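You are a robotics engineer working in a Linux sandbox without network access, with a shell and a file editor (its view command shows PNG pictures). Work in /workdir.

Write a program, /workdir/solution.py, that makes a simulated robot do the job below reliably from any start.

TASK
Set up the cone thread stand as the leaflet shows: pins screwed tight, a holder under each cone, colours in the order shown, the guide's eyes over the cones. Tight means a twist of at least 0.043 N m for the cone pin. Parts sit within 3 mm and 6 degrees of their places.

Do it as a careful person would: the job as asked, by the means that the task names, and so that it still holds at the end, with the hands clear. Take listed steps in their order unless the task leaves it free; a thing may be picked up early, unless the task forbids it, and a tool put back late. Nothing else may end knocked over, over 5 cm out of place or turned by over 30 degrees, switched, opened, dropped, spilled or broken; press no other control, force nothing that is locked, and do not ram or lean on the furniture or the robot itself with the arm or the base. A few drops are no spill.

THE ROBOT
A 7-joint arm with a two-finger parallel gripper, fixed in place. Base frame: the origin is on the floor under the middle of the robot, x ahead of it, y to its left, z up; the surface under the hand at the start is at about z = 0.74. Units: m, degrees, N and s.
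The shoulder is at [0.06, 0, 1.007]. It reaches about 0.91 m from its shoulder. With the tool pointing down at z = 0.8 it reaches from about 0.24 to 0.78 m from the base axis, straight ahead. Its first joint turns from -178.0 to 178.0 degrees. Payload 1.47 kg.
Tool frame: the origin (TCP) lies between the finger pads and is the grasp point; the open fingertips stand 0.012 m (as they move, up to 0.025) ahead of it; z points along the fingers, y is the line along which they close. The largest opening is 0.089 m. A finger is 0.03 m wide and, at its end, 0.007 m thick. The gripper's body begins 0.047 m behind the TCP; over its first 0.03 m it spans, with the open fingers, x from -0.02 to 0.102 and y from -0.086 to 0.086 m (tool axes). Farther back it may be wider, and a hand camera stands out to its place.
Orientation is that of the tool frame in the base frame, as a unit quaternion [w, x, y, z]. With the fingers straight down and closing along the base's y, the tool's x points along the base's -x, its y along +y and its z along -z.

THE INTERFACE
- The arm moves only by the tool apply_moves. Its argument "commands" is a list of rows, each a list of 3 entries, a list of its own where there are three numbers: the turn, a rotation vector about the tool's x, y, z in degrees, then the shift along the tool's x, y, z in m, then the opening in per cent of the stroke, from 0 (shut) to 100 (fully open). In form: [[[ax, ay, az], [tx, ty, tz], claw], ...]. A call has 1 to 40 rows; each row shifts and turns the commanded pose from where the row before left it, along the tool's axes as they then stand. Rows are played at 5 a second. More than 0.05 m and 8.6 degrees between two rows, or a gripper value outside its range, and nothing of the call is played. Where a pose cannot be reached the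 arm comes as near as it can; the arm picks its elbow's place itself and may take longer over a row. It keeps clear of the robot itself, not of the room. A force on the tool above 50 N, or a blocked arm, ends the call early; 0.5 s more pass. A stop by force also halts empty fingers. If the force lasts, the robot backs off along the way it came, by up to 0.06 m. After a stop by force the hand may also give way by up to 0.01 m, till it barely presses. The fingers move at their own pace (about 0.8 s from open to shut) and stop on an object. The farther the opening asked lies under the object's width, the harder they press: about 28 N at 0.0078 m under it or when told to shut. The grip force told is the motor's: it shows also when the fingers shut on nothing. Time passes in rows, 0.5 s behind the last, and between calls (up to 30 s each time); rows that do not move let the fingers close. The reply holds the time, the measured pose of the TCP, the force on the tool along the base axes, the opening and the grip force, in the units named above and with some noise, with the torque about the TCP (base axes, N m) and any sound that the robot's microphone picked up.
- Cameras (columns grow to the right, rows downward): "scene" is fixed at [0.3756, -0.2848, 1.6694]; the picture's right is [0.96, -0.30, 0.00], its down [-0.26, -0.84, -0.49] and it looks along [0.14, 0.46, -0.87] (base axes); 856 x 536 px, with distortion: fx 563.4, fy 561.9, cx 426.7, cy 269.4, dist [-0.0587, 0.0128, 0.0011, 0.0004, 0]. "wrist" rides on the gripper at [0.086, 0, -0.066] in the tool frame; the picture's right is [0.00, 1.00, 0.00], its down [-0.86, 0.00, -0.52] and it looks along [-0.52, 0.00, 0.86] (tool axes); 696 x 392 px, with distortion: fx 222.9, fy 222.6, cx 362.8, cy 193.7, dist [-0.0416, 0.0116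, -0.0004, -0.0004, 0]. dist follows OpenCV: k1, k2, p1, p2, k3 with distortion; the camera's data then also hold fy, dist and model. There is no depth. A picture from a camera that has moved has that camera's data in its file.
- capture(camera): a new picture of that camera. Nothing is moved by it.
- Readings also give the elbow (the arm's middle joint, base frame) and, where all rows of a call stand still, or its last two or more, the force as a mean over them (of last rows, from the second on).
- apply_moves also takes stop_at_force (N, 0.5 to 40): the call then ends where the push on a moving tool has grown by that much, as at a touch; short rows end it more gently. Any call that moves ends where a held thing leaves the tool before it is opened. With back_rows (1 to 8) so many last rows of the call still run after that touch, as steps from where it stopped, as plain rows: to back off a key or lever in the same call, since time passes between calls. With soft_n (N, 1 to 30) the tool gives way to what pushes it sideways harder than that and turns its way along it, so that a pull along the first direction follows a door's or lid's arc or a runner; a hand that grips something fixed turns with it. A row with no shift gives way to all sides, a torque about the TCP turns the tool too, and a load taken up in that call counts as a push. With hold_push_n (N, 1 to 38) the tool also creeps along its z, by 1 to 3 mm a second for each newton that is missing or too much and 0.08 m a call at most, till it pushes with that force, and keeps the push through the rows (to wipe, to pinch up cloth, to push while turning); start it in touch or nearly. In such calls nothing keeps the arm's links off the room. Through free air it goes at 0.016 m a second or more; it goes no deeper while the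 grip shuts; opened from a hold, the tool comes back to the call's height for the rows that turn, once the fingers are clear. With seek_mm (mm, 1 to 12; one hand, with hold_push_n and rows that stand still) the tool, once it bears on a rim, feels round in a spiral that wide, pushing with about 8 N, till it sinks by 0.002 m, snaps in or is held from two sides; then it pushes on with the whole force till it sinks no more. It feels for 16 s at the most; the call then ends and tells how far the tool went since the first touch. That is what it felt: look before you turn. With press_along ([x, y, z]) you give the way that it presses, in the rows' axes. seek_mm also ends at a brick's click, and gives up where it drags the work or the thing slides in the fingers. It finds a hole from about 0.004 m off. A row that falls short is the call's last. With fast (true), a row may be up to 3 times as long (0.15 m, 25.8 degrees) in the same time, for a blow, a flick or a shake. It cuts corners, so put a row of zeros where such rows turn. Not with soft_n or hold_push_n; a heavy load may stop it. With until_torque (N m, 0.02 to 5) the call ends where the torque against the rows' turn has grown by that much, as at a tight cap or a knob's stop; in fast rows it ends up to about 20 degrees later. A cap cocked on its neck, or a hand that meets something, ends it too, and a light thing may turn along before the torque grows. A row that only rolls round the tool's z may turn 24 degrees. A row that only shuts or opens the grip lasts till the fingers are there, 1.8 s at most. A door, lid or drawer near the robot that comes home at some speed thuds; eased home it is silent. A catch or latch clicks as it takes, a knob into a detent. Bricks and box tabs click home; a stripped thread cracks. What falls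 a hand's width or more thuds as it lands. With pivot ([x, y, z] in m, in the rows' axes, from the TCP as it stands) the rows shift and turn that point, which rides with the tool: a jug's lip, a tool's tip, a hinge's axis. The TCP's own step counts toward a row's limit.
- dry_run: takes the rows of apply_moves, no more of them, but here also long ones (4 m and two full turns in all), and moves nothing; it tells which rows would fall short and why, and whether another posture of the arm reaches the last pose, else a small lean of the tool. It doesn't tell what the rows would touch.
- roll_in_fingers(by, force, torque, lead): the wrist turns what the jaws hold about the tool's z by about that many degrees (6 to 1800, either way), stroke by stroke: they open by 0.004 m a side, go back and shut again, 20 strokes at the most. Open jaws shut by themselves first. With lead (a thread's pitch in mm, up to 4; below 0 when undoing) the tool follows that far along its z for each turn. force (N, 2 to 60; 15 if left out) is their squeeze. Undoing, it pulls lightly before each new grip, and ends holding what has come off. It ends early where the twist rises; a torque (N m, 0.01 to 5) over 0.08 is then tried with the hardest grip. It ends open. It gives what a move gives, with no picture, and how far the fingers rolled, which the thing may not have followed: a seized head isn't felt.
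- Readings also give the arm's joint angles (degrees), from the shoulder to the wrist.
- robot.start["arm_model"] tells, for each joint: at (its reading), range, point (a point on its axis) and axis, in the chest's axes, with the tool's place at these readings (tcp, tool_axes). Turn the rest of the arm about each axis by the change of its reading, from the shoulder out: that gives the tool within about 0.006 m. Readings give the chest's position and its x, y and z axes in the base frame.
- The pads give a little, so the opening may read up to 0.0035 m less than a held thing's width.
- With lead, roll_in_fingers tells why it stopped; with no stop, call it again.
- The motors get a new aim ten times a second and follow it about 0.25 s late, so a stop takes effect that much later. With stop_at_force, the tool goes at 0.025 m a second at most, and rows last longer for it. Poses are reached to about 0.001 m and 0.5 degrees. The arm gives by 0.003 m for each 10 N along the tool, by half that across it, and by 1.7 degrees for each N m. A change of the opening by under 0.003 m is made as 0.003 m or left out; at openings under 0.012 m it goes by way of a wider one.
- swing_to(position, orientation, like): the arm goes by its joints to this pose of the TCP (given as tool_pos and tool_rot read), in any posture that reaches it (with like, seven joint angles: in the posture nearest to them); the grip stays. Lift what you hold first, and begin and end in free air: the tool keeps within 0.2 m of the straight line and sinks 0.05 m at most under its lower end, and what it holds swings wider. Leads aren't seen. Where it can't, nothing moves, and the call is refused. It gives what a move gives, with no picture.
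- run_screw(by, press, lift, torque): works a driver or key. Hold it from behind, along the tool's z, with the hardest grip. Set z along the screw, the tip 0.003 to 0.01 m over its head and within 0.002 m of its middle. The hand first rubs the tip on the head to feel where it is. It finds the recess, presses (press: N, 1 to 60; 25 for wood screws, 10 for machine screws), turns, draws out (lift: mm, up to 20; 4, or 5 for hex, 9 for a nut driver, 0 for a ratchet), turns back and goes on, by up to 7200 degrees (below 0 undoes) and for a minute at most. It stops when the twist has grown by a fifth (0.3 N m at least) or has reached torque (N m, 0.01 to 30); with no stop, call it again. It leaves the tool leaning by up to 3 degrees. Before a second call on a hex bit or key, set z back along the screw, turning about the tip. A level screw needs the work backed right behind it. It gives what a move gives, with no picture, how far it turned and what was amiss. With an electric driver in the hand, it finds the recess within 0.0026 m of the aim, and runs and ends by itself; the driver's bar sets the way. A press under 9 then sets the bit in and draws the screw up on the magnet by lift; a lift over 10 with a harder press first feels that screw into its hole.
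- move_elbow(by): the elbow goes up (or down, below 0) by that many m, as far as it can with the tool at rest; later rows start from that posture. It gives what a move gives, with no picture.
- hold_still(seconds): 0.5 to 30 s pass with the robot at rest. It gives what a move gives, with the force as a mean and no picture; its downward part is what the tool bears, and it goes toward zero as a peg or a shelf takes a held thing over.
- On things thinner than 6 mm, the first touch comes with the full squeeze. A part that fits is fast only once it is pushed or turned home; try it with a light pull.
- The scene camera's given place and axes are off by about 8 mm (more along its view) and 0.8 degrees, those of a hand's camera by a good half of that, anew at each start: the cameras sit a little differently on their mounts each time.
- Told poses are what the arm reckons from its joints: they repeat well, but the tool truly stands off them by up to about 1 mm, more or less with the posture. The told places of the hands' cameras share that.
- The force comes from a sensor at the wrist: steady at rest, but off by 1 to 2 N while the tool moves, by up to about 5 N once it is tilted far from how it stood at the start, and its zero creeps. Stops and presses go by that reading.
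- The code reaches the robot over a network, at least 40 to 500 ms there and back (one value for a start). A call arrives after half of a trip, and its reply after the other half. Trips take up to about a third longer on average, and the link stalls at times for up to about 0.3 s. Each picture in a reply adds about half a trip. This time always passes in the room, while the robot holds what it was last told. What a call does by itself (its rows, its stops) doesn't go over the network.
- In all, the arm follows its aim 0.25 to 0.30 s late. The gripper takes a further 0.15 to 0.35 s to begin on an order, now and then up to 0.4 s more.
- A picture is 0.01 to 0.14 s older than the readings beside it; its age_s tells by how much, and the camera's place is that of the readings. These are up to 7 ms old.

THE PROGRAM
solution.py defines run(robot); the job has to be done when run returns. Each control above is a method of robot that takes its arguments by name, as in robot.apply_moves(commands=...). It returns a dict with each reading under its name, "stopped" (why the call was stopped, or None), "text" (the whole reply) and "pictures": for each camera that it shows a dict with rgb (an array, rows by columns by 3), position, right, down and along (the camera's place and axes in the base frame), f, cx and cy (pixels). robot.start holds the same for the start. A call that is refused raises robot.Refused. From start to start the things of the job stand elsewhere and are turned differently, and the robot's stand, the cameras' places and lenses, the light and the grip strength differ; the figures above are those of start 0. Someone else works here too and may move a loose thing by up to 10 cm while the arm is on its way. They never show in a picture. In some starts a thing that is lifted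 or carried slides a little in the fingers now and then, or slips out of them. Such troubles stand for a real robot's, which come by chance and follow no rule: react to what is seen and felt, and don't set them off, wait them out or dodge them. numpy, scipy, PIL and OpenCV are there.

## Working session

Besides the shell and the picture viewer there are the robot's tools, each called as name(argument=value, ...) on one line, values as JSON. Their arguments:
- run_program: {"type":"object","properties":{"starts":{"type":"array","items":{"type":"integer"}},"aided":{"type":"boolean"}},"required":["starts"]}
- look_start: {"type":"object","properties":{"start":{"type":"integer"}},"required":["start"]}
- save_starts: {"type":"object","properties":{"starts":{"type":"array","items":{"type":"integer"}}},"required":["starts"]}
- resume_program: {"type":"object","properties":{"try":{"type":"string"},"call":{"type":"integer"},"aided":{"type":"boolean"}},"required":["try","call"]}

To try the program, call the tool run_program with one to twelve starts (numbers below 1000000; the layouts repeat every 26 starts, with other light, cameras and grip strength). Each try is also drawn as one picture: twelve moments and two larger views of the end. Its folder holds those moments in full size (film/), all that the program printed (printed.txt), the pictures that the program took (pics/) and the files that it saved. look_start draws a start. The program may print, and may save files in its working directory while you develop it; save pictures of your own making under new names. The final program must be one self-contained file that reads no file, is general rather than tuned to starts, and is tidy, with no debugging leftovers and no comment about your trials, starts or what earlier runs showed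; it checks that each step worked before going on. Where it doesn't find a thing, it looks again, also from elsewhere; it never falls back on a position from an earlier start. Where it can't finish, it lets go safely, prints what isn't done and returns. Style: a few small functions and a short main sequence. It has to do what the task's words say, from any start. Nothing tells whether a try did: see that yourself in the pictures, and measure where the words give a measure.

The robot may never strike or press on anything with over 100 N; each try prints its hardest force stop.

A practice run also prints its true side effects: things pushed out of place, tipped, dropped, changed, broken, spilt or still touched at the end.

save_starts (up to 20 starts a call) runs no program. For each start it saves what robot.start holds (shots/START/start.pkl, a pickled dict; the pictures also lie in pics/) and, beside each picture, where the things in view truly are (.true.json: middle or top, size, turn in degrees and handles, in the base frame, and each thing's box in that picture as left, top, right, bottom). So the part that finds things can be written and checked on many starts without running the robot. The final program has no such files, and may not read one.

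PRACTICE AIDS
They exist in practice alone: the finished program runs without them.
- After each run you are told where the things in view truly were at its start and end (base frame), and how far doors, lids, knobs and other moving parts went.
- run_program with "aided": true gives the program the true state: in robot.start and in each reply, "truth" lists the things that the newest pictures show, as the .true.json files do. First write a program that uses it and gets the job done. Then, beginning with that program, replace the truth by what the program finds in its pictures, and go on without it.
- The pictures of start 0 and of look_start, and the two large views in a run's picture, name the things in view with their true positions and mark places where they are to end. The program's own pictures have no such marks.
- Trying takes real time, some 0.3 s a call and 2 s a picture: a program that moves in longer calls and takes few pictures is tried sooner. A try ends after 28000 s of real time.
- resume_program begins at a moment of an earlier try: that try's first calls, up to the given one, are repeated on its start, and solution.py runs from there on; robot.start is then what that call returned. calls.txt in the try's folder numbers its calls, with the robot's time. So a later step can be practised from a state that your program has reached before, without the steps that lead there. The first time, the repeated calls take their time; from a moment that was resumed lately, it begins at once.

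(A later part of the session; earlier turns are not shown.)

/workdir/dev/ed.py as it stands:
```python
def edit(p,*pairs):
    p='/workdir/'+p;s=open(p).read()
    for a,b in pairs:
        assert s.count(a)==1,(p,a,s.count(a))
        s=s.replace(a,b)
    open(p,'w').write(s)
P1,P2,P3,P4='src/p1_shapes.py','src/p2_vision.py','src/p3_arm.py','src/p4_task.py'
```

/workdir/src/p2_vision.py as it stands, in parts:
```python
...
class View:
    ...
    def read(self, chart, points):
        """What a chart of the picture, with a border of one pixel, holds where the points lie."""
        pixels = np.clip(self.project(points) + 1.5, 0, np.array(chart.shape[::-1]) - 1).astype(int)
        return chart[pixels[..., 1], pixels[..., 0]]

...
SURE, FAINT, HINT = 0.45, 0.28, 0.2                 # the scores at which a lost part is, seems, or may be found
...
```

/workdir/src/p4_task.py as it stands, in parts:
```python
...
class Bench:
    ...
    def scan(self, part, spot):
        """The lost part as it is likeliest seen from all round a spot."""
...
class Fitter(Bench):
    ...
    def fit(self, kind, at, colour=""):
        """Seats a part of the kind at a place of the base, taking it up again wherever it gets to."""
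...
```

```bash
cd /workdir && wc -l src/*.py && cat build.sh && grep -n "def search" -A75 src/p4_task.py
```

```text
  283 src/p1_shapes.py
  423 src/p2_vision.py
  245 src/p3_arm.py
  606 src/p4_task.py
 1557 total
#!/bin/sh
# build.sh [extra files]: concatenates the sources (and dev extras) into solution.py
cd /workdir && cat src/p1_shapes.py src/p2_vision.py src/p3_arm.py src/p4_task.py "$@" > solution.py && python3 -m py_compile solution.py && wc -l solution.py
347:    def search(self, part):
348-        """Looks for a lost part: from here, from all round where it was last, and then all over the table."""
349-        if self.trusts(part):
350-            self.review([self.look()], [part.kind])
351-        if part.kind in (BASE, RACK):
352-            self.lift()
353-        spots = np.array([round_shoulder(*polar) for polar in product(range(-30, 100, 30), (0.4, 0.62))])
354-        spots = sorted(spots[self.room().beyond(spots) < 0.12], key=lambda spot: norm(spot - part.middle))
355-        best = replace(part, score=float(not part.lost))
356-        for spot in [part.middle] + spots:
357-            if best.score < SURE:
358-                found = self.scan(part, spot)
359-                if part.lost and found.score > HINT and norm((found.middle - spot)[:2]) > 0.12:
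360-                    found = self.scan(part, found.middle)
361-                best = max(best, found, key=lambda fit: fit.score)
362-        if best.score < FAINT:
363-            raise Trouble(f"the {part} wasn't found")
364-        self.update(part, best.pose)
365-        for seat in part.seats:
366-            if best.score > CLEAR and any(close(best.pose, goal, 0.005, 9) for goal in seat.goals):
367-                part.pose, part.carrier = seat.goals[0], seat.carrier
368-
369-
370-# ---------------------------------------------------------------- handling the parts
371-
372-class Fitter(Bench):
373-    """Takes parts and seats them."""
374-
375-    def reach_round(self, part, grip):
376-        """Brings the open fingers down round the part, looking at it on the way."""
377-        planned, self.grip = grip_pose(part, grip), grip
378-        self.travel(shifted(planned, UP * RISE), grip.opening)
379-        view, standing = self.look(), part.plumb and part.kind.name in LOOKS and not part.carrier
380-        self.review([view])
381-        if standing or part.carrier:
382-            self.confirm(part.carrier or part, view)
383-        tool = grip_pose(part, grip)
384-        if not close(tool, planned, 0.01, 6) or self.room(part).clearance(tool, grip.opening, above=tool[2, 3]) < 0:
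385-            raise Trouble(f"the {part} or its neighbour has been moved")
386-        self.go([shifted(tool, UP * (RISE - 0.005))])
387-        self.go([tool], stop_at_force=8)
388-        if standing:
389-            self.confirm(part, self.look(), 2)
390-        if not close(self.arm.tool, grip_pose(part, grip), 0.004, 4):
391-            part.lost = not part.carrier
392-            self.let_go()
393-            raise Trouble(f"the fingers didn't get round the {part}")
394-
395-    def pinch(self, part):
396-        """Shuts the fingers on the part."""
397-        self.arm.grip(0)
398-        if not -0.005 < self.arm.opening - self.grip.width < 0.016:
399-            part.lost, part.carrier = True, None
400-            self.let_go()
401-            raise Trouble(f"the fingers missed the {part}")
402-
403-    def take(self, part, grip):
404-        self.handled = part
405-        self.reach_round(part, grip)
406-        self.pinch(part)
407-        self.held, self.load = part, gripped(part, grip, self.arm.tool)
408-        part.lost, part.carrier = True, None
409-        self.go([shifted(self.arm.tool, UP * 0.03)], 0.015)
410-
411-    def check_load(self, view):
412-        """Takes from the picture how the part now sits in the fingers, where it may have slid or turned."""
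413-        held, others = replace(self.load, pose=view.tool @ self.load.pose), self.others()
414-        pads = frame(apply(view.tool, UP * (finger_reach(view.opening) - PAD)), heading_of(view.tool))
415-        fits = [refine([view], held, (1, 1, 0, 0, 0, 0), others, pads, reaches=(4, 3, 2, 2))]
416-        for drop, pitch in product((0, 6, 12, 19, 26), (0, -6, 6)):
417-            slid = replace(held, pose=pads @ frame(-UP * drop * MM, 0, pitch) @ inv(pads) @ held.pose)
418-            fits.append(refine([view], slid, (3, 1, 4, 0, 4, 0), others, pads))
419-        scores = [agreement(view, fit, others) + 0.2 * (fit is fits[0]) - 0.6 * norm((fit.pose - held.pose)[:3, 2])
420-                  for fit in fits]
421-        if max(scores) > CLEAR + 0.2:
422-            self.load.pose = inv(view.tool) @ fits[np.argmax(scores)].pose
```

```bash
cd /workdir && cat src/p4_task.py
```

```text
# ---------------------------------------------------------------- choosing grips

TILTS = (0, 15, 30, 45, 60, -15, -30)
RISE = 0.055                                        # how far over a grip the hand stops and looks
ROOM = 0.028                                        # how much wider than a part the fingers open
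LYING = {PIN: 90, MAST: 90, HOLDER: 106, CONE: 95, GUIDE: 90}   # how far parts lean when they lie
RIGHTING = {HOLDER: (0, 20, 35), CONE: (0, 8), GUIDE: (0,)}     # the leans from which parts come to stand
THREAD = 0.006                                      # how far a pin is screwed down
TIGHT = 0.043                                       # N m


@dataclass
class Grip:
    turn: float = 0.0                               # of the hand about the part's axis
    tilt: float = 0.0
    level: float = 0.046                            # how far down on the part the fingers reach
    width: float = PIN_WIDTH                        # of the part there
    opening: float = PIN_WIDTH + ROOM
    skew: float = 0.0                               # the closing fingers turn a square part straight by this
    cost: float = np.inf


def grip_pose(part, grip):
    """The tool pose that takes the part, with the fingertips just clear of what it rests on."""
    across = (part.pose @ frame(yaw=grip.turn))[:3, 1]
    tool = hand((0, 0, 0), bearing(np.cross(across, UP)) + grip.skew, grip.tilt, np.degrees(np.arcsin(across[2])))
    level = grip.level + abs(part.pose[:3, 2] @ tool[:3, :3]) @ [0.015, 0, PAD]
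    tool = shifted(tool, apply(part.pose, UP * level)) @ frame(UP * (PAD - finger_reach(grip.width)))
    rise = part.cloud[:, 2].min() + 0.0012 - min(lowest_point(tool, grip.width), lowest_point(tool, grip.opening))
    return shifted(tool, unit(np.cross(across, np.cross(UP, across))) * max(0.0, rise) / norm(across[:2]))


def gripped(part, grip, tool):
    """The part in the tool frame, once the closing fingers have squared and centred it."""
    pose = inv(tool) @ part.pose
    centre, axis, across = apply(pose, UP * grip.level) * [1, 0, 1], unit(pose[:3, 2] * [1, 0, 1]), [0, -1, 0]
    pose[:3] = np.c_[np.cross(across, axis), across, axis, centre - grip.level * axis]
    return replace(part, pose=pose @ frame(yaw=-grip.turn * (part.kind is GUIDE)))


def well_held(load, grip):
    """Whether the load's axis passes between the pads, and the load keeps clear of the hand's body."""
    axis = apply(load.pose, np.linspace(UP * 0, UP * load.kind.height, 90))
    between = (abs(axis[:, 0]) < 0.0135) & (axis[:, 2] < finger_reach(grip.width) - 0.0015)
    return between.any() and min(solid.gap(load.cloud) for solid in hand_solids(0)[:2] + hand_solids(0)[-2:]) > 0.004


def awkwardness(tilt):
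    return (tilt / (35 if tilt > 0 else 22)) ** 2 if -62 < tilt < 80 else np.inf


def grips(part):
    """The ways to take the part, the plainest first."""
    kind, found = part.kind, []
    rolls = {turn: abs((part.pose @ frame(yaw=turn))[2, 1]) for turn in range(0, 360, min(kind.symmetry, 90))}
    holds = list(enumerate(kind.holds.items()))[:1 if part.plumb else None]
    for turn, tilt, (rank, (level, width)), room, skew in product(
            rolls, TILTS, holds, (ROOM, 0.012), (0, -10, 10) if kind is GUIDE else (0,)):
        cost = awkwardness(tilt) + 10 * rolls[turn] + rank + 6 * (room < ROOM) + 0.3 * abs(skew)
        found += [Grip(turn, tilt, level * MM, width * MM, width * MM + room, skew, cost)] * int(rolls[turn] < 0.72)
    return sorted(found, key=lambda grip: grip.cost)


def best_goal(load, opening, place, room, limit=np.inf):
    """How awkward it is to set the load down at the place (infinite if over limit), and at which of its goals."""
    tools, best = [goal @ inv(load.pose) for goal in place.goals], (np.inf, None)
    for cost, index in sorted((awkwardness(tilt_of(tool)) + 10 * abs(tool[2, 1]), i) for i, tool in enumerate(tools)):
        if cost + 0.5 < limit:
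            cost += room.strain(tools[index], place.hover, opening)
            best, limit = ((cost, index), cost) if cost < limit else (best, limit)
    return best


def takings(part, room, limit=np.inf):
    """The grips that are free, the plainest first, each with the load that it gives."""
    for grip in grips(part):
        if grip.cost > limit:
            break
        tool = grip_pose(part, grip)
        grip.cost += room.strain(tool, RISE, grip.opening)
        if grip.cost < limit and well_held(gripped(part, grip, tool), grip):
            yield grip, gripped(part, grip, tool)


def best_grip(ways, place, room, limit=np.inf):
    """Of the takings, the grip with which the part is best brought to the place; its cost is infinite if over limit."""
    best = Grip()
    for grip, load in ways:
        cost = grip.cost + best_goal(load, grip.opening, place, room, limit - grip.cost)[0]
        best, limit = (replace(grip, cost=cost), cost) if cost < limit else (best, limit)
    return best


def free_spots(part, room):
    """Spots on the bare table near the part that are far from other things."""
    spots = np.stack(np.meshgrid(np.arange(-0.3, 0.9, 0.02), np.arange(-0.6, 0.9, 0.02), TABLE), -1).reshape(-1, 3)
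    spots = spots[(room.beyond(spots) < 0) & (support(spots, room.parts) == TABLE)]
    merits = (np.minimum(room.floor.query(spots[:, :2])[0], 0.05 - room.beyond(spots)).clip(0, 0.12)
              - 0.1 * norm(spots - part.middle, axis=1) - 0.2 * abs(norm((spots - SHOULDER)[:, :2], axis=1) - 0.47))
    for _ in range(5):
        spot = spots[np.argmax(merits)]
        merits[norm(spots - spot, axis=1) < 0.07] = -1
        yield spot


def resting(kind, spot, leans, room):
    """The poses with these leans in which a part of the kind has room at the spot, grouped by their heading."""
    for lean, yaw in product(leans, range(0, 360, 30)):
        turns = (-90,) if kind is GUIDE else (0, 180) if lean else (0,)         # the guide lies with its eyes up
        poses = [frame((0, 0, 0), yaw, lean) @ frame(yaw=turn) for turn in turns]
        points = apply(poses[0], kind.cloud)
        shift = spot - [*points.mean(0)[:2], points[:, 2].min() - 0.005]        # the fingertips may touch down first
        if room.floor.query((points + shift)[:, :2])[0].min() > 0.015 and room.beyond(points + shift).max() < 0.02:
            yield [shifted(pose, shift) for pose in poses]


def stopovers(part, place, room):
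    """Places on the table to stand or lay the part, each with its cost and the place to aim for from there, if any."""
    kind, spots = part.kind, list(free_spots(part, room))
    stands = [Place(sum(resting(kind, spot, RIGHTING.get(kind, ()), room), [])) for spot in spots]
    for stand in stands:
        yield from [(Place([pose]), 0, place) for pose in stand.poses] if kind is GUIDE else [(stand, 0, None)]
    for spot, stand in zip(spots, stands):
        for poses in resting(kind, spot, [LYING[kind]], room):
            yield Place(poses), 20, stand if kind in RIGHTING else place


def next_leg(part, place, room):
    """The grip and the place for the part's next move, if there is one: to its seat, or else onto the table."""
    ways, best, limit = list(takings(part, room, 5 if part.plumb else np.inf)), None, np.inf
    if place and (part.plumb or part.kind in (PIN, MAST)):
        grip = best_grip(ways, place, room)
        if grip.cost == np.inf:
            ways = list(takings(part, room))
            grip = best_grip(ways, place, room)
        if grip.cost < np.inf:
            return grip, place
    for stop, cost, onward in stopovers(part, place, room):
        grip = best_grip(ways, stop, room, limit - cost)
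        cost += grip.cost
        if onward and cost < limit:
            there = replace(part, pose=stop.goals[0])
            cost += best_grip(takings(there, room, min(8, limit - cost)), onward, room, limit - cost).cost
        best, limit = ((grip, stop), cost) if cost < limit else (best, limit)
    return best


def best_stroke(pin, room):
    """The grip that begins the widest stroke with which the hand can screw the pin, and that stroke's span."""
    turns, strokes = azimuth(pin.position) - bearing(pin.pose[:3, 0]) + np.arange(140, -141, -10), []

    def free(grip):
        tool = grip_pose(pin, grip)
        return min(spare_reach(tool), room.clearance(tool, grip.opening)) > 0.01

    for tilt in (0, 8, 15, 22, 30):
        for fits, run in groupby([Grip(turn, tilt) for turn in turns], free):
            run = list(run)
            while fits and run and room.strain(grip_pose(pin, run[0]), RISE, run[0].opening) == np.inf:
                run.pop(0)
            if fits and len(run) > 3:
                strokes.append((run[0], run[0].turn - run[-1].turn))
    if not strokes:
        raise Trouble("there is no room to turn the pin")
    return max(strokes, key=lambda stroke: stroke[1] * (1 if stroke[0].tilt else 2) - 2 * stroke[0].tilt)


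# ---------------------------------------------------------------- knowing where the parts are

LOOSE = CONE, HOLDER, GUIDE                         # the parts that stand about on the table


def round_shoulder(around, radius, height=0.0):
    return np.r_[SHOULDER[:2] + radius * frame(yaw=around)[:2, 0], TABLE + height]


class Bench:
    """The arm, and what it knows of the parts."""

    def __init__(self, robot):
        self.arm, self.mount = Arm(robot), np.eye(4)
        self.bare = np.eye(3, 2) * MM               # the corners of the table that is known to be bare
        self.held = self.load = self.grip = None    # the part in the fingers, its copy in the tool frame, its grip
        self.target, self.mishaps = np.eye(4), []   # where the hand went last, and where things have gone wrong
        unknown = frame(round_shoulder(30, 0.5))
        self.base, rack = Part(BASE, unknown, lost=True), Part(RACK, unknown, lost=True)
        self.handled = self.base                    # the part that the hand went for last
        self.parts = [self.base, rack] + [Part(CONE, unknown, colour, lost=True) for colour in COLOURS]
        self.parts += [Part(kind, unknown, lost=True) for kind in (HOLDER, HOLDER, HOLDER, GUIDE)]
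        for kind, at in zip((PIN, PIN, PIN, MAST), RACK_PINS + [RACK_MAST]):
            seat = seat_in(rack, at, kind)
            self.parts.append(Part(kind, seat.goals[0], carrier=rack, seats=[seat]))

    def others(self, *parts):
        return [part for part in self.parts if part not in parts and not (part.carrier or part).lost]

    def room(self, *without):
        """What is in the arm's way; a base or a rack that is lost still counts where it was last."""
        parts = [part for part in self.parts if part not in without and (not part.lost or part.kind in (BASE, RACK))]
        return Room(parts, self.bare, self.mishaps, 0.001 if self.held else 0.003)      # plans keep some to spare

    def look(self):
        picture = self.arm.robot.capture(camera="wrist")["pictures"]["wrist"]
        return View(picture, self.arm.tool, self.arm.opening, self.mount)

    def go(self, poses, step=0.045, **options):
        """Goes through the poses, minding the load; returns why it was stopped, if so."""
        stopped = self.arm.follow(poses, step, **options)
        if self.held and ("left the tool" in (stopped or "") or self.arm.opening < self.grip.width - 0.007):
            part = self.held
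            self.let_go()
            raise Trouble(f"the {part} slipped out")
        return stopped

    def let_go(self):
        """Opens the fingers and draws them off."""
        if self.held:
            self.held.pose, self.held, self.load = self.arm.tool @ self.load.pose, None, None
        self.arm.grip(self.grip.opening)
        self.go([shifted(self.arm.tool, UP * RISE)])

    def travel(self, tool, opening=STROKE):
        """Goes to the pose; empty fingers take the opening on the way."""
        arm, self.target = self.arm, tool
        if not self.held:
            arm.claw = 100 * opening / STROKE
        for last in (False, True):
            near, widest = close(arm.tool, tool, 0.012, 8), max(arm.opening, 0 if self.held else opening)
            way = [tool] if near else self.room().route(arm.tool, tool, widest, self.load)
            arrived = arm.can_follow(way) and not self.go(way, 0.03 if self.held else 0.045)
            if arrived and close(arm.tool, tool, 0.008, 3) and not arm.flipped:
                return arm.raise_elbow()
            if not last:
                self.untangle(azimuth(tool[:3, 3]))
        raise Trouble("the hand didn't get to its place")

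    def lift(self):
        """Raises the hand over all that stands on the table."""
        rise = ALOFT - lowest_point(self.arm.tool, 0, self.load)
        self.go([within_reach(shifted(self.arm.tool, UP * max(0.0, rise)))])

    def untangle(self, around):
        """Brings the arm into its plain posture, high over the table."""
        self.lift()
        tool = hand(round_shoulder(around, 0.45), around)
        self.arm.swing(shifted(tool, UP * (ALOFT + 0.05 - lowest_point(tool, 0, self.load))))

    def circle(self, spot, height=0.245):
        """Four pictures from all round a spot."""
        if self.held:
            height += self.load.kind.height
        above, views = within_reach(hand([*spot[:2], TABLE + height], 0))[:3, 3], []
        for turn in sorted((-135, -45, 45, 135), reverse=bool(wrap(heading_of(self.arm.tool) - azimuth(above)) > 0)):
            self.travel(hand(above, azimuth(above) + turn))
            views.append(self.look())
        return views

    def survey(self):
        """Finds the base, works out from it how the camera sits, and then finds the other parts."""
        arm, views = self.arm, []
        self.lift()
        for radius, height in ((0.52, 0.245), (0.42, 0.27), (0.6, 0.3)):
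            for around in sorted(range(-25, 90, 27), reverse=bool(azimuth(arm.tool[:3, 3]) > 30)):
                (self.travel if views else arm.swing)(hand(round_shoulder(around, radius, 0.32), around, 28))
                views.append(self.look())
            for slab in locate(SLAB, views[-5:])[:1]:
                views += self.circle(slab.position, height)
                calibrate(views[-4:], slab, [], (20, 14, 10, 6, 4, 3))
                self.review(views[-4:], [BASE])
            if not self.base.lost:
                break
        else:
            raise Trouble("the base wasn't found")
        self.mount = calibrate(views, self.base, [], (6, 4, 3, 2))
        self.review(views, [RACK, *LOOSE])
        self.mount = calibrate(views, self.base, self.others(self.base), (3, 2))

    def update(self, part, pose):
        """Takes the part's new pose; what stands in it goes with it, and the table under it is bare."""
        for other in self.parts:
            if other.carrier is part:
                other.pose = pose @ inv(part.pose) @ other.pose
        part.pose, part.lost = pose, False
        points = np.vstack([self.bare[norm(self.bare, axis=1) > 0.01], part.cloud[:, :2]])
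        self.bare = points[ConvexHull(points).vertices]
< truncated lines 288-314 >
...05) else far

    def confirm(self, part, view, slack=5, blur=0.0):
        """Takes the part's place from the picture, if it is off by over blur; it is lost if it doesn't show there."""
        seen = self.recognise(part, view, slack)
        if seen.score < CLEAR:
            part.lost = True
            raise Trouble(f"the {part} isn't where it was")
        if not close(seen.pose, part.pose, blur, 2):
            self.update(part, seen.pose)

    def trusts(self, part):
        """Whether a part that looks upright is taken for that; it may be leaning if it has given much trouble."""
        return part.kind in (CONE, HOLDER) and len(self.mishaps) < 3

    def scan(self, part, spot):
        """The lost part as it is likeliest seen from all round a spot."""
        views, room = self.circle(spot, max(0.245, part.kind.height + 0.09)), self.room()
        self.review(views, [part.kind] if part.kind in (BASE, RACK) else LOOSE)
        if part.kind in (BASE, RACK) and part.lost:
            return sorted((self.recognise(part, view) for view in views), key=lambda seen: seen.score)[1]
        if (part.kind in (BASE, RACK) or self.trusts(part)) and not part.lost:
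            return replace(part, score=1.0)

        def doubt(places):
            return (6 * room.beyond(places)).clip(0, 0.5) + norm((places - spot)[:, :2], axis=1)

        found = locate_fallen(part, views, self.others(part), doubt)
        if found.score < SURE and part.kind in (CONE, HOLDER):      # these may roll far
            afar = locate_fallen(part, views, self.others(part), lambda places: 0.2 * doubt(places))
            found = afar if afar.score > SURE else found
        return found

    def search(self, part):
        """Looks for a lost part: from here, from all round where it was last, and then all over the table."""
        if self.trusts(part):
            self.review([self.look()], [part.kind])
        if part.kind in (BASE, RACK):
            self.lift()
        spots = np.array([round_shoulder(*polar) for polar in product(range(-30, 100, 30), (0.4, 0.62))])
        spots = sorted(spots[self.room().beyond(spots) < 0.12], key=lambda spot: norm(spot - part.middle))
        best = replace(part, score=float(not part.lost))
        for spot in [part.middle] + spots:
            if best.score < SURE:
                found = self.scan(part, spot)
                if part.lost and found.score > HINT and norm((found.middle - spot)[:2]) > 0.12:
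                    found = self.scan(part, found.middle)
                best = max(best, found, key=lambda fit: fit.score)
        if best.score < FAINT:
            raise Trouble(f"the {part} wasn't found")
        self.update(part, best.pose)
        for seat in part.seats:
            if best.score > CLEAR and any(close(best.pose, goal, 0.005, 9) for goal in seat.goals):
                part.pose, part.carrier = seat.goals[0], seat.carrier


# ---------------------------------------------------------------- handling the parts

class Fitter(Bench):
    """Takes parts and seats them."""

    def reach_round(self, part, grip):
        """Brings the open fingers down round the part, looking at it on the way."""
        planned, self.grip = grip_pose(part, grip), grip
        self.travel(shifted(planned, UP * RISE), grip.opening)
        view, standing = self.look(), part.plumb and part.kind.name in LOOKS and not part.carrier
        self.review([view])
        if standing or part.carrier:
            self.confirm(part.carrier or part, view)
        tool = grip_pose(part, grip)
        if not close(tool, planned, 0.01, 6) or self.room(part).clearance(tool, grip.opening, above=tool[2, 3]) < 0:
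            raise Trouble(f"the {part} or its neighbour has been moved")
        self.go([shifted(tool, UP * (RISE - 0.005))])
        self.go([tool], stop_at_force=8)
        if standing:
            self.confirm(part, self.look(), 2)
        if not close(self.arm.tool, grip_pose(part, grip), 0.004, 4):
            part.lost = not part.carrier
            self.let_go()
            raise Trouble(f"the fingers didn't get round the {part}")

    def pinch(self, part):
        """Shuts the fingers on the part."""
        self.arm.grip(0)
        if not -0.005 < self.arm.opening - self.grip.width < 0.016:
            part.lost, part.carrier = True, None
            self.let_go()
            raise Trouble(f"the fingers missed the {part}")

    def take(self, part, grip):
        self.handled = part
        self.reach_round(part, grip)
        self.pinch(part)
        self.held, self.load = part, gripped(part, grip, self.arm.tool)
        part.lost, part.carrier = True, None
        self.go([shifted(self.arm.tool, UP * 0.03)], 0.015)

    def check_load(self, view):
        """Takes from the picture how the part now sits in the fingers, where it may have slid or turned."""
        held, others = replace(self.load, pose=view.tool @ self.load.pose), self.others()
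        pads = frame(apply(view.tool, UP * (finger_reach(view.opening) - PAD)), heading_of(view.tool))
        fits = [refine([view], held, (1, 1, 0, 0, 0, 0), others, pads, reaches=(4, 3, 2, 2))]
        for drop, pitch in product((0, 6, 12, 19, 26), (0, -6, 6)):
            slid = replace(held, pose=pads @ frame(-UP * drop * MM, 0, pitch) @ inv(pads) @ held.pose)
            fits.append(refine([view], slid, (3, 1, 4, 0, 4, 0), others, pads))
        scores = [agreement(view, fit, others) + 0.2 * (fit is fits[0]) - 0.6 * norm((fit.pose - held.pose)[:3, 2])
                  for fit in fits]
        if max(scores) > CLEAR + 0.2:
            self.load.pose = inv(view.tool) @ fits[np.argmax(scores)].pose

    def aim(self, place):
        """Holds the load over the place; returns the pose in which it will stand there."""
        _, best = best_goal(self.load, self.grip.opening, place, self.room())
        for _ in range(0 if best is None else 4):
            tool = place.goals[best] @ inv(self.load.pose)
            if self.room().strain(tool, place.hover, self.grip.opening) == np.inf:
                break
            self.travel(shifted(tool, UP * place.hover))
            view = self.look()
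            self.check_load(view)
            if place.carrier and tilt_of(tool) > -35:   # else the camera sees it edge on
                poor = self.held.kind is GUIDE or tilt_of(tool) > 40    # seen from high above, or aslant
                self.confirm(place.carrier, view, blur=0.006 * poor)
            if close(place.goals[best] @ inv(self.load.pose), tool, 0.005, 3):
                return place.goals[best]
        raise Trouble(f"the {self.held} couldn't be lined up")

    def lower(self, tool, start):
        """Lowers the load from start over the pose till it bears; returns how high over the pose the tool then is."""
        arm = self.arm
        rise = max(0.0, tool[2, 3] + start - arm.tool[2, 3])
        self.go([shifted(arm.tool, UP * rise), shifted(tool, UP * start)], 0.015)
        if not self.go([shifted(tool, UP * (start - 0.003))], stop_at_force=4):
            self.go([shifted(tool, -UP * 0.013)], 0.003, stop_at_force=4)
        return arm.tool[2, 3] - tool[2, 3]

    def seat(self, tool, place):
        """Lowers the load into its seat by touch, trying round about where it bears too early."""
        arm, kind, depth, start = self.arm, self.held.kind, place.depth, place.hover
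        inward = unit((SHOULDER - tool[:3, 3]) * [1, 1, 0])
        if kind in (PIN, MAST):                     # how far these have slid shows poorly, so the rim is felt first
            beside = self.lower(shifted(tool, inward * 0.006), start + 0.008)
            tool, start = shifted(tool, UP * (beside - depth)), depth + 0.007
        sways = kind in (PIN, MAST, GUIDE)          # these would give way if they were slid about
        rim = depth - {PIN: 0.0006, GUIDE: 0.003}.get(kind, 0.0015)
        home, rows = (-depth, 15) if kind is PIN else (0.003, 40)       # a pin has to be pressed home to stay up
        offsets = [(0, 0, 0)] + ring(0.0018, 0, 6) + ring(0.0034, 0, 12) * sways
        for offset in sorted(offsets, key=lambda offset: 3 * norm(offset) - inward @ offset):
            if self.lower(shifted(tool, offset), start) > rim and not sways:
                arm.press(5, seek_mm=2)
            before = rim + 0.0003
            while home < arm.tool[2, 3] - tool[2, 3] < before - 0.0003:
                before = arm.tool[2, 3] - tool[2, 3]
                arm.press(rows, soft_n=2)
            if arm.tool[2, 3] - tool[2, 3] < max(depth / 2, depth - 0.01):
                return
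            start = arm.tool[2, 3] - tool[2, 3] + 0.007
        self.go([shifted(tool, UP * place.hover)], 0.015)
        raise Trouble(f"the {self.held} didn't go in")

    def set_down(self, place):
        """Sets the load down at the place and lets it go; it counts as lost till it is seen there."""
        part, goal = self.held, self.aim(place)
        if place.carrier:
            self.seat(goal @ inv(self.load.pose), place)
        else:
            self.lower(goal @ inv(self.load.pose), place.hover)
        self.let_go()
        part.pose = goal
        if place.carrier and (part.kind is PIN or self.sits(part)):
            part.lost, part.carrier = False, place.carrier

    def sits(self, part):
        """Whether a picture shows the part at its place on the base."""
        view = self.look()
        seen = refine([view], part, (1, 1, 3, 1, 1, 2 * part.kind.square), self.others())
        down = seen.position[2] - part.position[2] < 0.006
        return down and close(seen.pose, part.pose, 0.01, 5) and agreement(view, seen, self.others()) > CLEAR

    def put_aside(self):
        """Sets the load down on the table, if need be straight below."""
        room = self.room()
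        stops = [(best_goal(self.load, self.grip.opening, stop, room)[0] + cost, stop)
                 for stop, cost, _ in stopovers(self.held, None, room)]
        with suppress(Trouble, self.arm.robot.Refused):
            self.set_down(min(stops, key=lambda stop: stop[0], default=(0, Place([])))[1])
        if self.held:
            self.arm.follow([shifted(self.arm.tool, -UP * 0.35)], stop_at_force=4)
            self.let_go()

    def stroke(self, pin, angle, tilt, steps=1):
        """Grips the pin, turns it and goes back with the fingers open; returns the twist after each step."""
        arm, twists = self.arm, []
        idle = arm.twist(pin.position)
        self.pinch(pin)
        for _ in range(steps):
            arm.wind(angle / steps, tilt)
            twists.append(arm.twist(pin.position))
        arm.grip(PIN_WIDTH + 0.014)
        idle = (idle + arm.twist(pin.position)) / 2
        arm.wind(-angle, tilt)
        return np.array(twists) - idle

    def screw(self, pin):
        """Runs the pin down its thread, then tightens it in short strokes till the fingers slip on it."""
        grip, span = best_stroke(pin, self.room(pin))
        self.reach_round(pin, grip)
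        start, left, firm = grip_pose(pin, grip), 360 * THREAD / PITCH - 120, []
        while left > -900 and not (len(firm) > 1 and max(firm) > 1.2 * TIGHT):
            if not close(self.arm.tool, start, 0.0015, 2):
                self.go([start])
            angle = min(span, max(left, 50))
            twists = self.stroke(pin, angle, grip.tilt, 1 if left > 0 else 5)
            if left <= 0 and np.median(twists) > 0.6 * TIGHT:
                firm.append(max(twists))
            left -= angle
        self.let_go()
        if left <= -900:
            raise Trouble("the pin didn't get tight")
        pin.pose = shifted(pin.pose, -UP * THREAD)

    def pick(self, part, place):
        """Takes the part, or else a loose one that is in its way; returns where that is to go."""
        cloud = KDTree(part.cloud)
        gaps = {other: cloud.query(other.cloud)[0].min() for other in self.others(part)
                if other.kind in LOOSE and not other.carrier}
        for chosen in [part] + [other for other in sorted(gaps, key=gaps.get) if gaps[other] < 0.08]:
            leg = next_leg(chosen, place if chosen is part else None, self.room(chosen))
            if leg:
                self.take(chosen, leg[0])
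                return leg[1]
        raise Trouble(f"there is no way to take the {part}")

    def advance(self, part, place):
        """Does the next thing that the part needs; returns whether it is then fitted."""
        for needed in (self.base, self.handled, part.carrier or part):
            if needed.lost and needed is not self.held:
                self.search(needed)
        if part.carrier is self.base:
            if part.kind is PIN:
                self.screw(part)
            return True
        self.set_down(place if self.held else self.pick(part, place))
        part.lost = not part.carrier                # it may have leant on what was moved
        return False

    def effort(self, part, place):
        room = self.room(part)
        return np.inf if (part.carrier or part).lost else best_grip(takings(part, room, 5), place, room).cost

    def fit(self, kind, at, colour=""):
        """Seats a part of the kind at a place of the base, taking it up again wherever it gets to."""
        place, misses, troubles, self.mishaps = seat_in(self.base, at, kind), 0, Counter(), []
        part = min((part for part in self.parts if (part.kind, part.colour) == (kind, colour)
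                    and part.carrier is not self.base), key=lambda part: self.effort(part, place))
        part.seats.append(place)
        for _ in range(14):
            if max(troubles.values(), default=0) > 4:
                break
            try:
                if self.held and (misses > 1 or self.held is not part):
                    self.put_aside()
                if self.advance(part, place):
                    return
            except Trouble as trouble:
                print(f"Trying again, as {trouble}.")
                troubles[str(trouble)] += 1
                self.mishaps.append(self.target)
                misses = misses + 1 if self.held else 0
        raise Trouble(f"the {part} couldn't be fitted")

    def withdraw(self):
        """Sets down what the hand still holds, and lifts the hand clear."""
        if self.held:
            self.put_aside()
        self.lift()


STEPS = ([(PIN, at) for at in HOLES] + [(HOLDER, at) for at in HOLES]
         + [(CONE, at, colour) for at, colour in zip(HOLES, COLOURS)] + [(MAST, SOCKET), (GUIDE, SOCKET)])


def run(robot):
    fitter, steps = Fitter(robot), list(STEPS)
    try:
        fitter.survey()
        while steps:
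            fitter.fit(*steps[0])
            steps.pop(0)
    except Exception as trouble:                    # whatever ends the job, the hand has to let go safely
        left = ", ".join(" ".join([*colour, kind.name]) for kind, _, *colour in steps)
        print(f"Stopped, as {trouble}. Not fitted: {left}.")
    fitter.withdraw()
```

```bash
cd /workdir && cat src/p1_shapes.py | head -150
```

```text
"""Sets up the cone thread stand in the leaflet's order: pins, holders, cones, mast, guide.

Parts are found by fitting their outlines to the hand camera's pictures, and seated by touch.
Poses are 4x4 matrices in the base frame; shapes are written in mm, all else in m and degrees.
"""
from collections import Counter
from contextlib import suppress
from dataclasses import dataclass, field, replace
from functools import lru_cache
from itertools import groupby, product

import cv2
import numpy as np
from numpy.linalg import inv, norm
from scipy.ndimage import maximum_filter1d
from scipy.spatial import ConvexHull, KDTree
from scipy.spatial.transform import Rotation

MM = 0.001
TABLE = 0.74
UP = np.array([0.0, 0.0, 1.0])


class Trouble(Exception):
    """A step did not work out."""


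# ---------------------------------------------------------------- poses

def frame(position=(0, 0, 0), yaw=0.0, pitch=0.0, roll=0.0):
    pose = np.eye(4)
    pose[:3, :3] = Rotation.from_euler("ZXY", [yaw, roll, pitch], degrees=True).as_matrix()
    pose[:3, 3] = position
    return pose


def nudge(change):
    """The pose given by three shifts and a rotation vector in radians."""
    pose = np.eye(4)
    pose[:3, :3] = cv2.Rodrigues(np.array(change[3:6], float))[0]
    pose[:3, 3] = change[:3]
    return pose


def apply(pose, points):
    return np.asarray(points) @ pose[:3, :3].T + pose[:3, 3]


def shifted(pose, by):
    return frame(by) @ pose


def bearing(vector):
    return np.degrees(np.arctan2(vector[1], vector[0]))


def wrap(angle):
    return (angle + 180) % 360 - 180


def unit(vectors):
    return vectors / (norm(vectors, axis=-1, keepdims=True) + 1e-12)


def close(a, b, distance, angle):
    """Whether two poses are within this distance and angle of each other."""
    cosine = (np.trace(a[:3, :3].T @ b[:3, :3]) - 1) / 2
    return norm(a[:3, 3] - b[:3, 3]) < distance and cosine > np.cos(np.radians(angle))


def hand(position, heading, tilt=0.0, roll=0.0):
    """A tool pose: the camera lies towards heading, the fingers lean that way by tilt, their closing line by roll."""
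    return frame(position, heading, -tilt, roll) @ np.diag([1.0, -1, -1, 1])


def heading_of(tool):
    return bearing(np.cross(UP, tool[:3, 1]))


def tilt_of(tool):
    return np.degrees(np.arctan2(tool[2, 0], -tool[2, 2]))


def roll_of(tool):
    return np.degrees(np.arcsin(-tool[2, 1]))


# ---------------------------------------------------------------- shapes

def along_edges(edges, step):
    """Points about step apart on the edges, and the index of the edge that each lies on."""
    ends = np.cumsum(norm(edges[:, 1] - edges[:, 0], axis=1))
    at = np.arange(step / 2, ends[-1], step)
    index = np.searchsorted(ends, at)
    back = (ends[index] - at)[:, None] * unit(edges[index, 1] - edges[index, 0])
    return edges[index, 1] - back, index


class Solid:
    """A convex piece of a shape. A dark one is darker than what lies round it."""

    def __init__(self, corners, dark=False):
        self.corners, self.dark = np.array(corners, float) * MM, dark
        hull = ConvexHull(self.corners)
        self.planes = hull.equations
        self.faces = np.array([(a, b) for a, near in enumerate(hull.neighbors) for b in near if a < b])
        self.edges = self.corners[[np.intersect1d(*hull.simplices[pair]) for pair in self.faces]]

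    def heights(self, points):
        return points @ self.planes[:, :3].T + self.planes[:, 3]

    def gap(self, points):
        """About how far the nearest of the points is, up to 0.05 m."""
        near = ((points > self.corners.min(0) - 0.05) & (points < self.corners.max(0) + 0.05)).all(1)
        return self.heights(points[near]).max(1).min(initial=0.05)

    def outline(self, eye, step):
        """Points on the silhouette seen from eye, with their directions along it and outwards."""
        facing = self.heights(eye)[self.faces] > 0
        edges = self.edges[facing[:, 0] != facing[:, 1]]
        points, index = along_edges(edges, min(step, np.ptp(self.corners, axis=0).max() / 4))
        return points, unit(edges[index, 1] - edges[index, 0]), unit(points - self.corners.mean(0))

    def hides(self, eye, points, margin=0.0):
        """Whether the piece, grown by margin, lies between eye and each point."""
        near, far = self.heights(eye) - margin, self.heights(points) - margin
        cut = near / (near - far + 1e-15)
        enters, leaves = np.where(far < near, cut, 0).max(1), np.where(far > near, cut, 1).min(1)
        return np.maximum(enters, 0) < np.minimum(leaves, 1)


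def ring(radius, z, count=12):
    return [(radius * np.cos(a), radius * np.sin(a), z) for a in np.arange(count) * 2 * np.pi / count]


def turned(*rings, at=(0, 0), dark=False):
    """A round solid from (height, radius) pairs."""
    return Solid(np.vstack([ring(radius, z, 30) for z, radius in rings]) + [*at, 0], dark)


def wire(*path):
    """The guide's round wire along a level path."""
    return [Solid([np.r_[end, 2] + frame(yaw=bearing(np.subtract(b, a)), pitch=90)[:3, :3] @ rim
                   for end in (a, b) for rim in ring(1.8, 0, 8)]) for a, b in zip(path, path[1:])]


def boxy(*levels, dark=False):
    """A square-edged solid from (height, x range, y range) levels."""
    return Solid([(x, y, z) for z, xs, ys in levels for x in xs for y in ys], dark)
```

```bash
cd /workdir && grep -n "SURE\|FAINT\|HINT\|CLEAR" src/p2_vision.py | head; cat > /tmp/e1.py <<'EOF'
exec(open('/workdir/dev/ed.py').read())
edit(P4,("""                found = self.scan(part, spot)
                if part.lost and found.score > HINT and norm((found.middle - spot)[:2]) > 0.12:
                    found = self.scan(part, found.middle)
                best = max(best, found, key=lambda fit: fit.score)
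""","""                fits = [self.scan(part, spot)]
                if part.lost and fits[0].score > HINT and norm((fits[0].middle - spot)[:2]) > 0.12:
                    fits.append(self.scan(part, fits[0].middle))
                best = max(best, *fits, key=lambda fit: fit.score)
"""))
EOF
python3 /tmp/e1.py; awk 'length>120' src/*.py; cat t2.sh; ./build.sh; (OMP_NUM_THREADS=1 timeout 550 sh t2.sh 2>&1 | tail -5)
```

```text
204:CLEAR = 0.38                                        # the agreement above which a part counts as seen
253:    found = sorted((part for part in found if part.score > CLEAR), key=lambda part: -part.score * part.seen)
257:        backing = [(other.score - CLEAR) * other.seen for other in again]
290:SURE, FAINT, HINT = 0.45, 0.28, 0.2                 # the scores at which a lost part is, seems, or may be found
381:    found = [replace(rough, score=FAINT * rough.score / least) for rough in roughs
export OMP_NUM_THREADS=1; (OUT=tmp/a.png python3 dev/t2.py pin mast guide > tmp/o1.txt 2>&1 &  OUT=tmp/b.png python3 dev/t2.py holder cone  > tmp/o2.txt 2>&1; wait); cat tmp/o1.txt tmp/o2.txt | sed 's/\. / /g; s/  */ /g'
1557 solution.py
ok 14.0 holder 106 fallen | 0.49 [-1 -1 1.] 106 y66 6s
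ok 14.5 holder 108 fallen | 0.40 [ 0 -1 -1.] 100 y-8 8s
ok 16.5 holder 0 standing | 2.17 [-0 -2 0.] 0 y0 1s
ok 17.3 holder 27 fallen | 0.73 [ 0 -0 -0.] 27 y-51 5s
ok 8.0 holder 0 fallen | 0.87 [-0 -0 2.] 0 y0 5s
```

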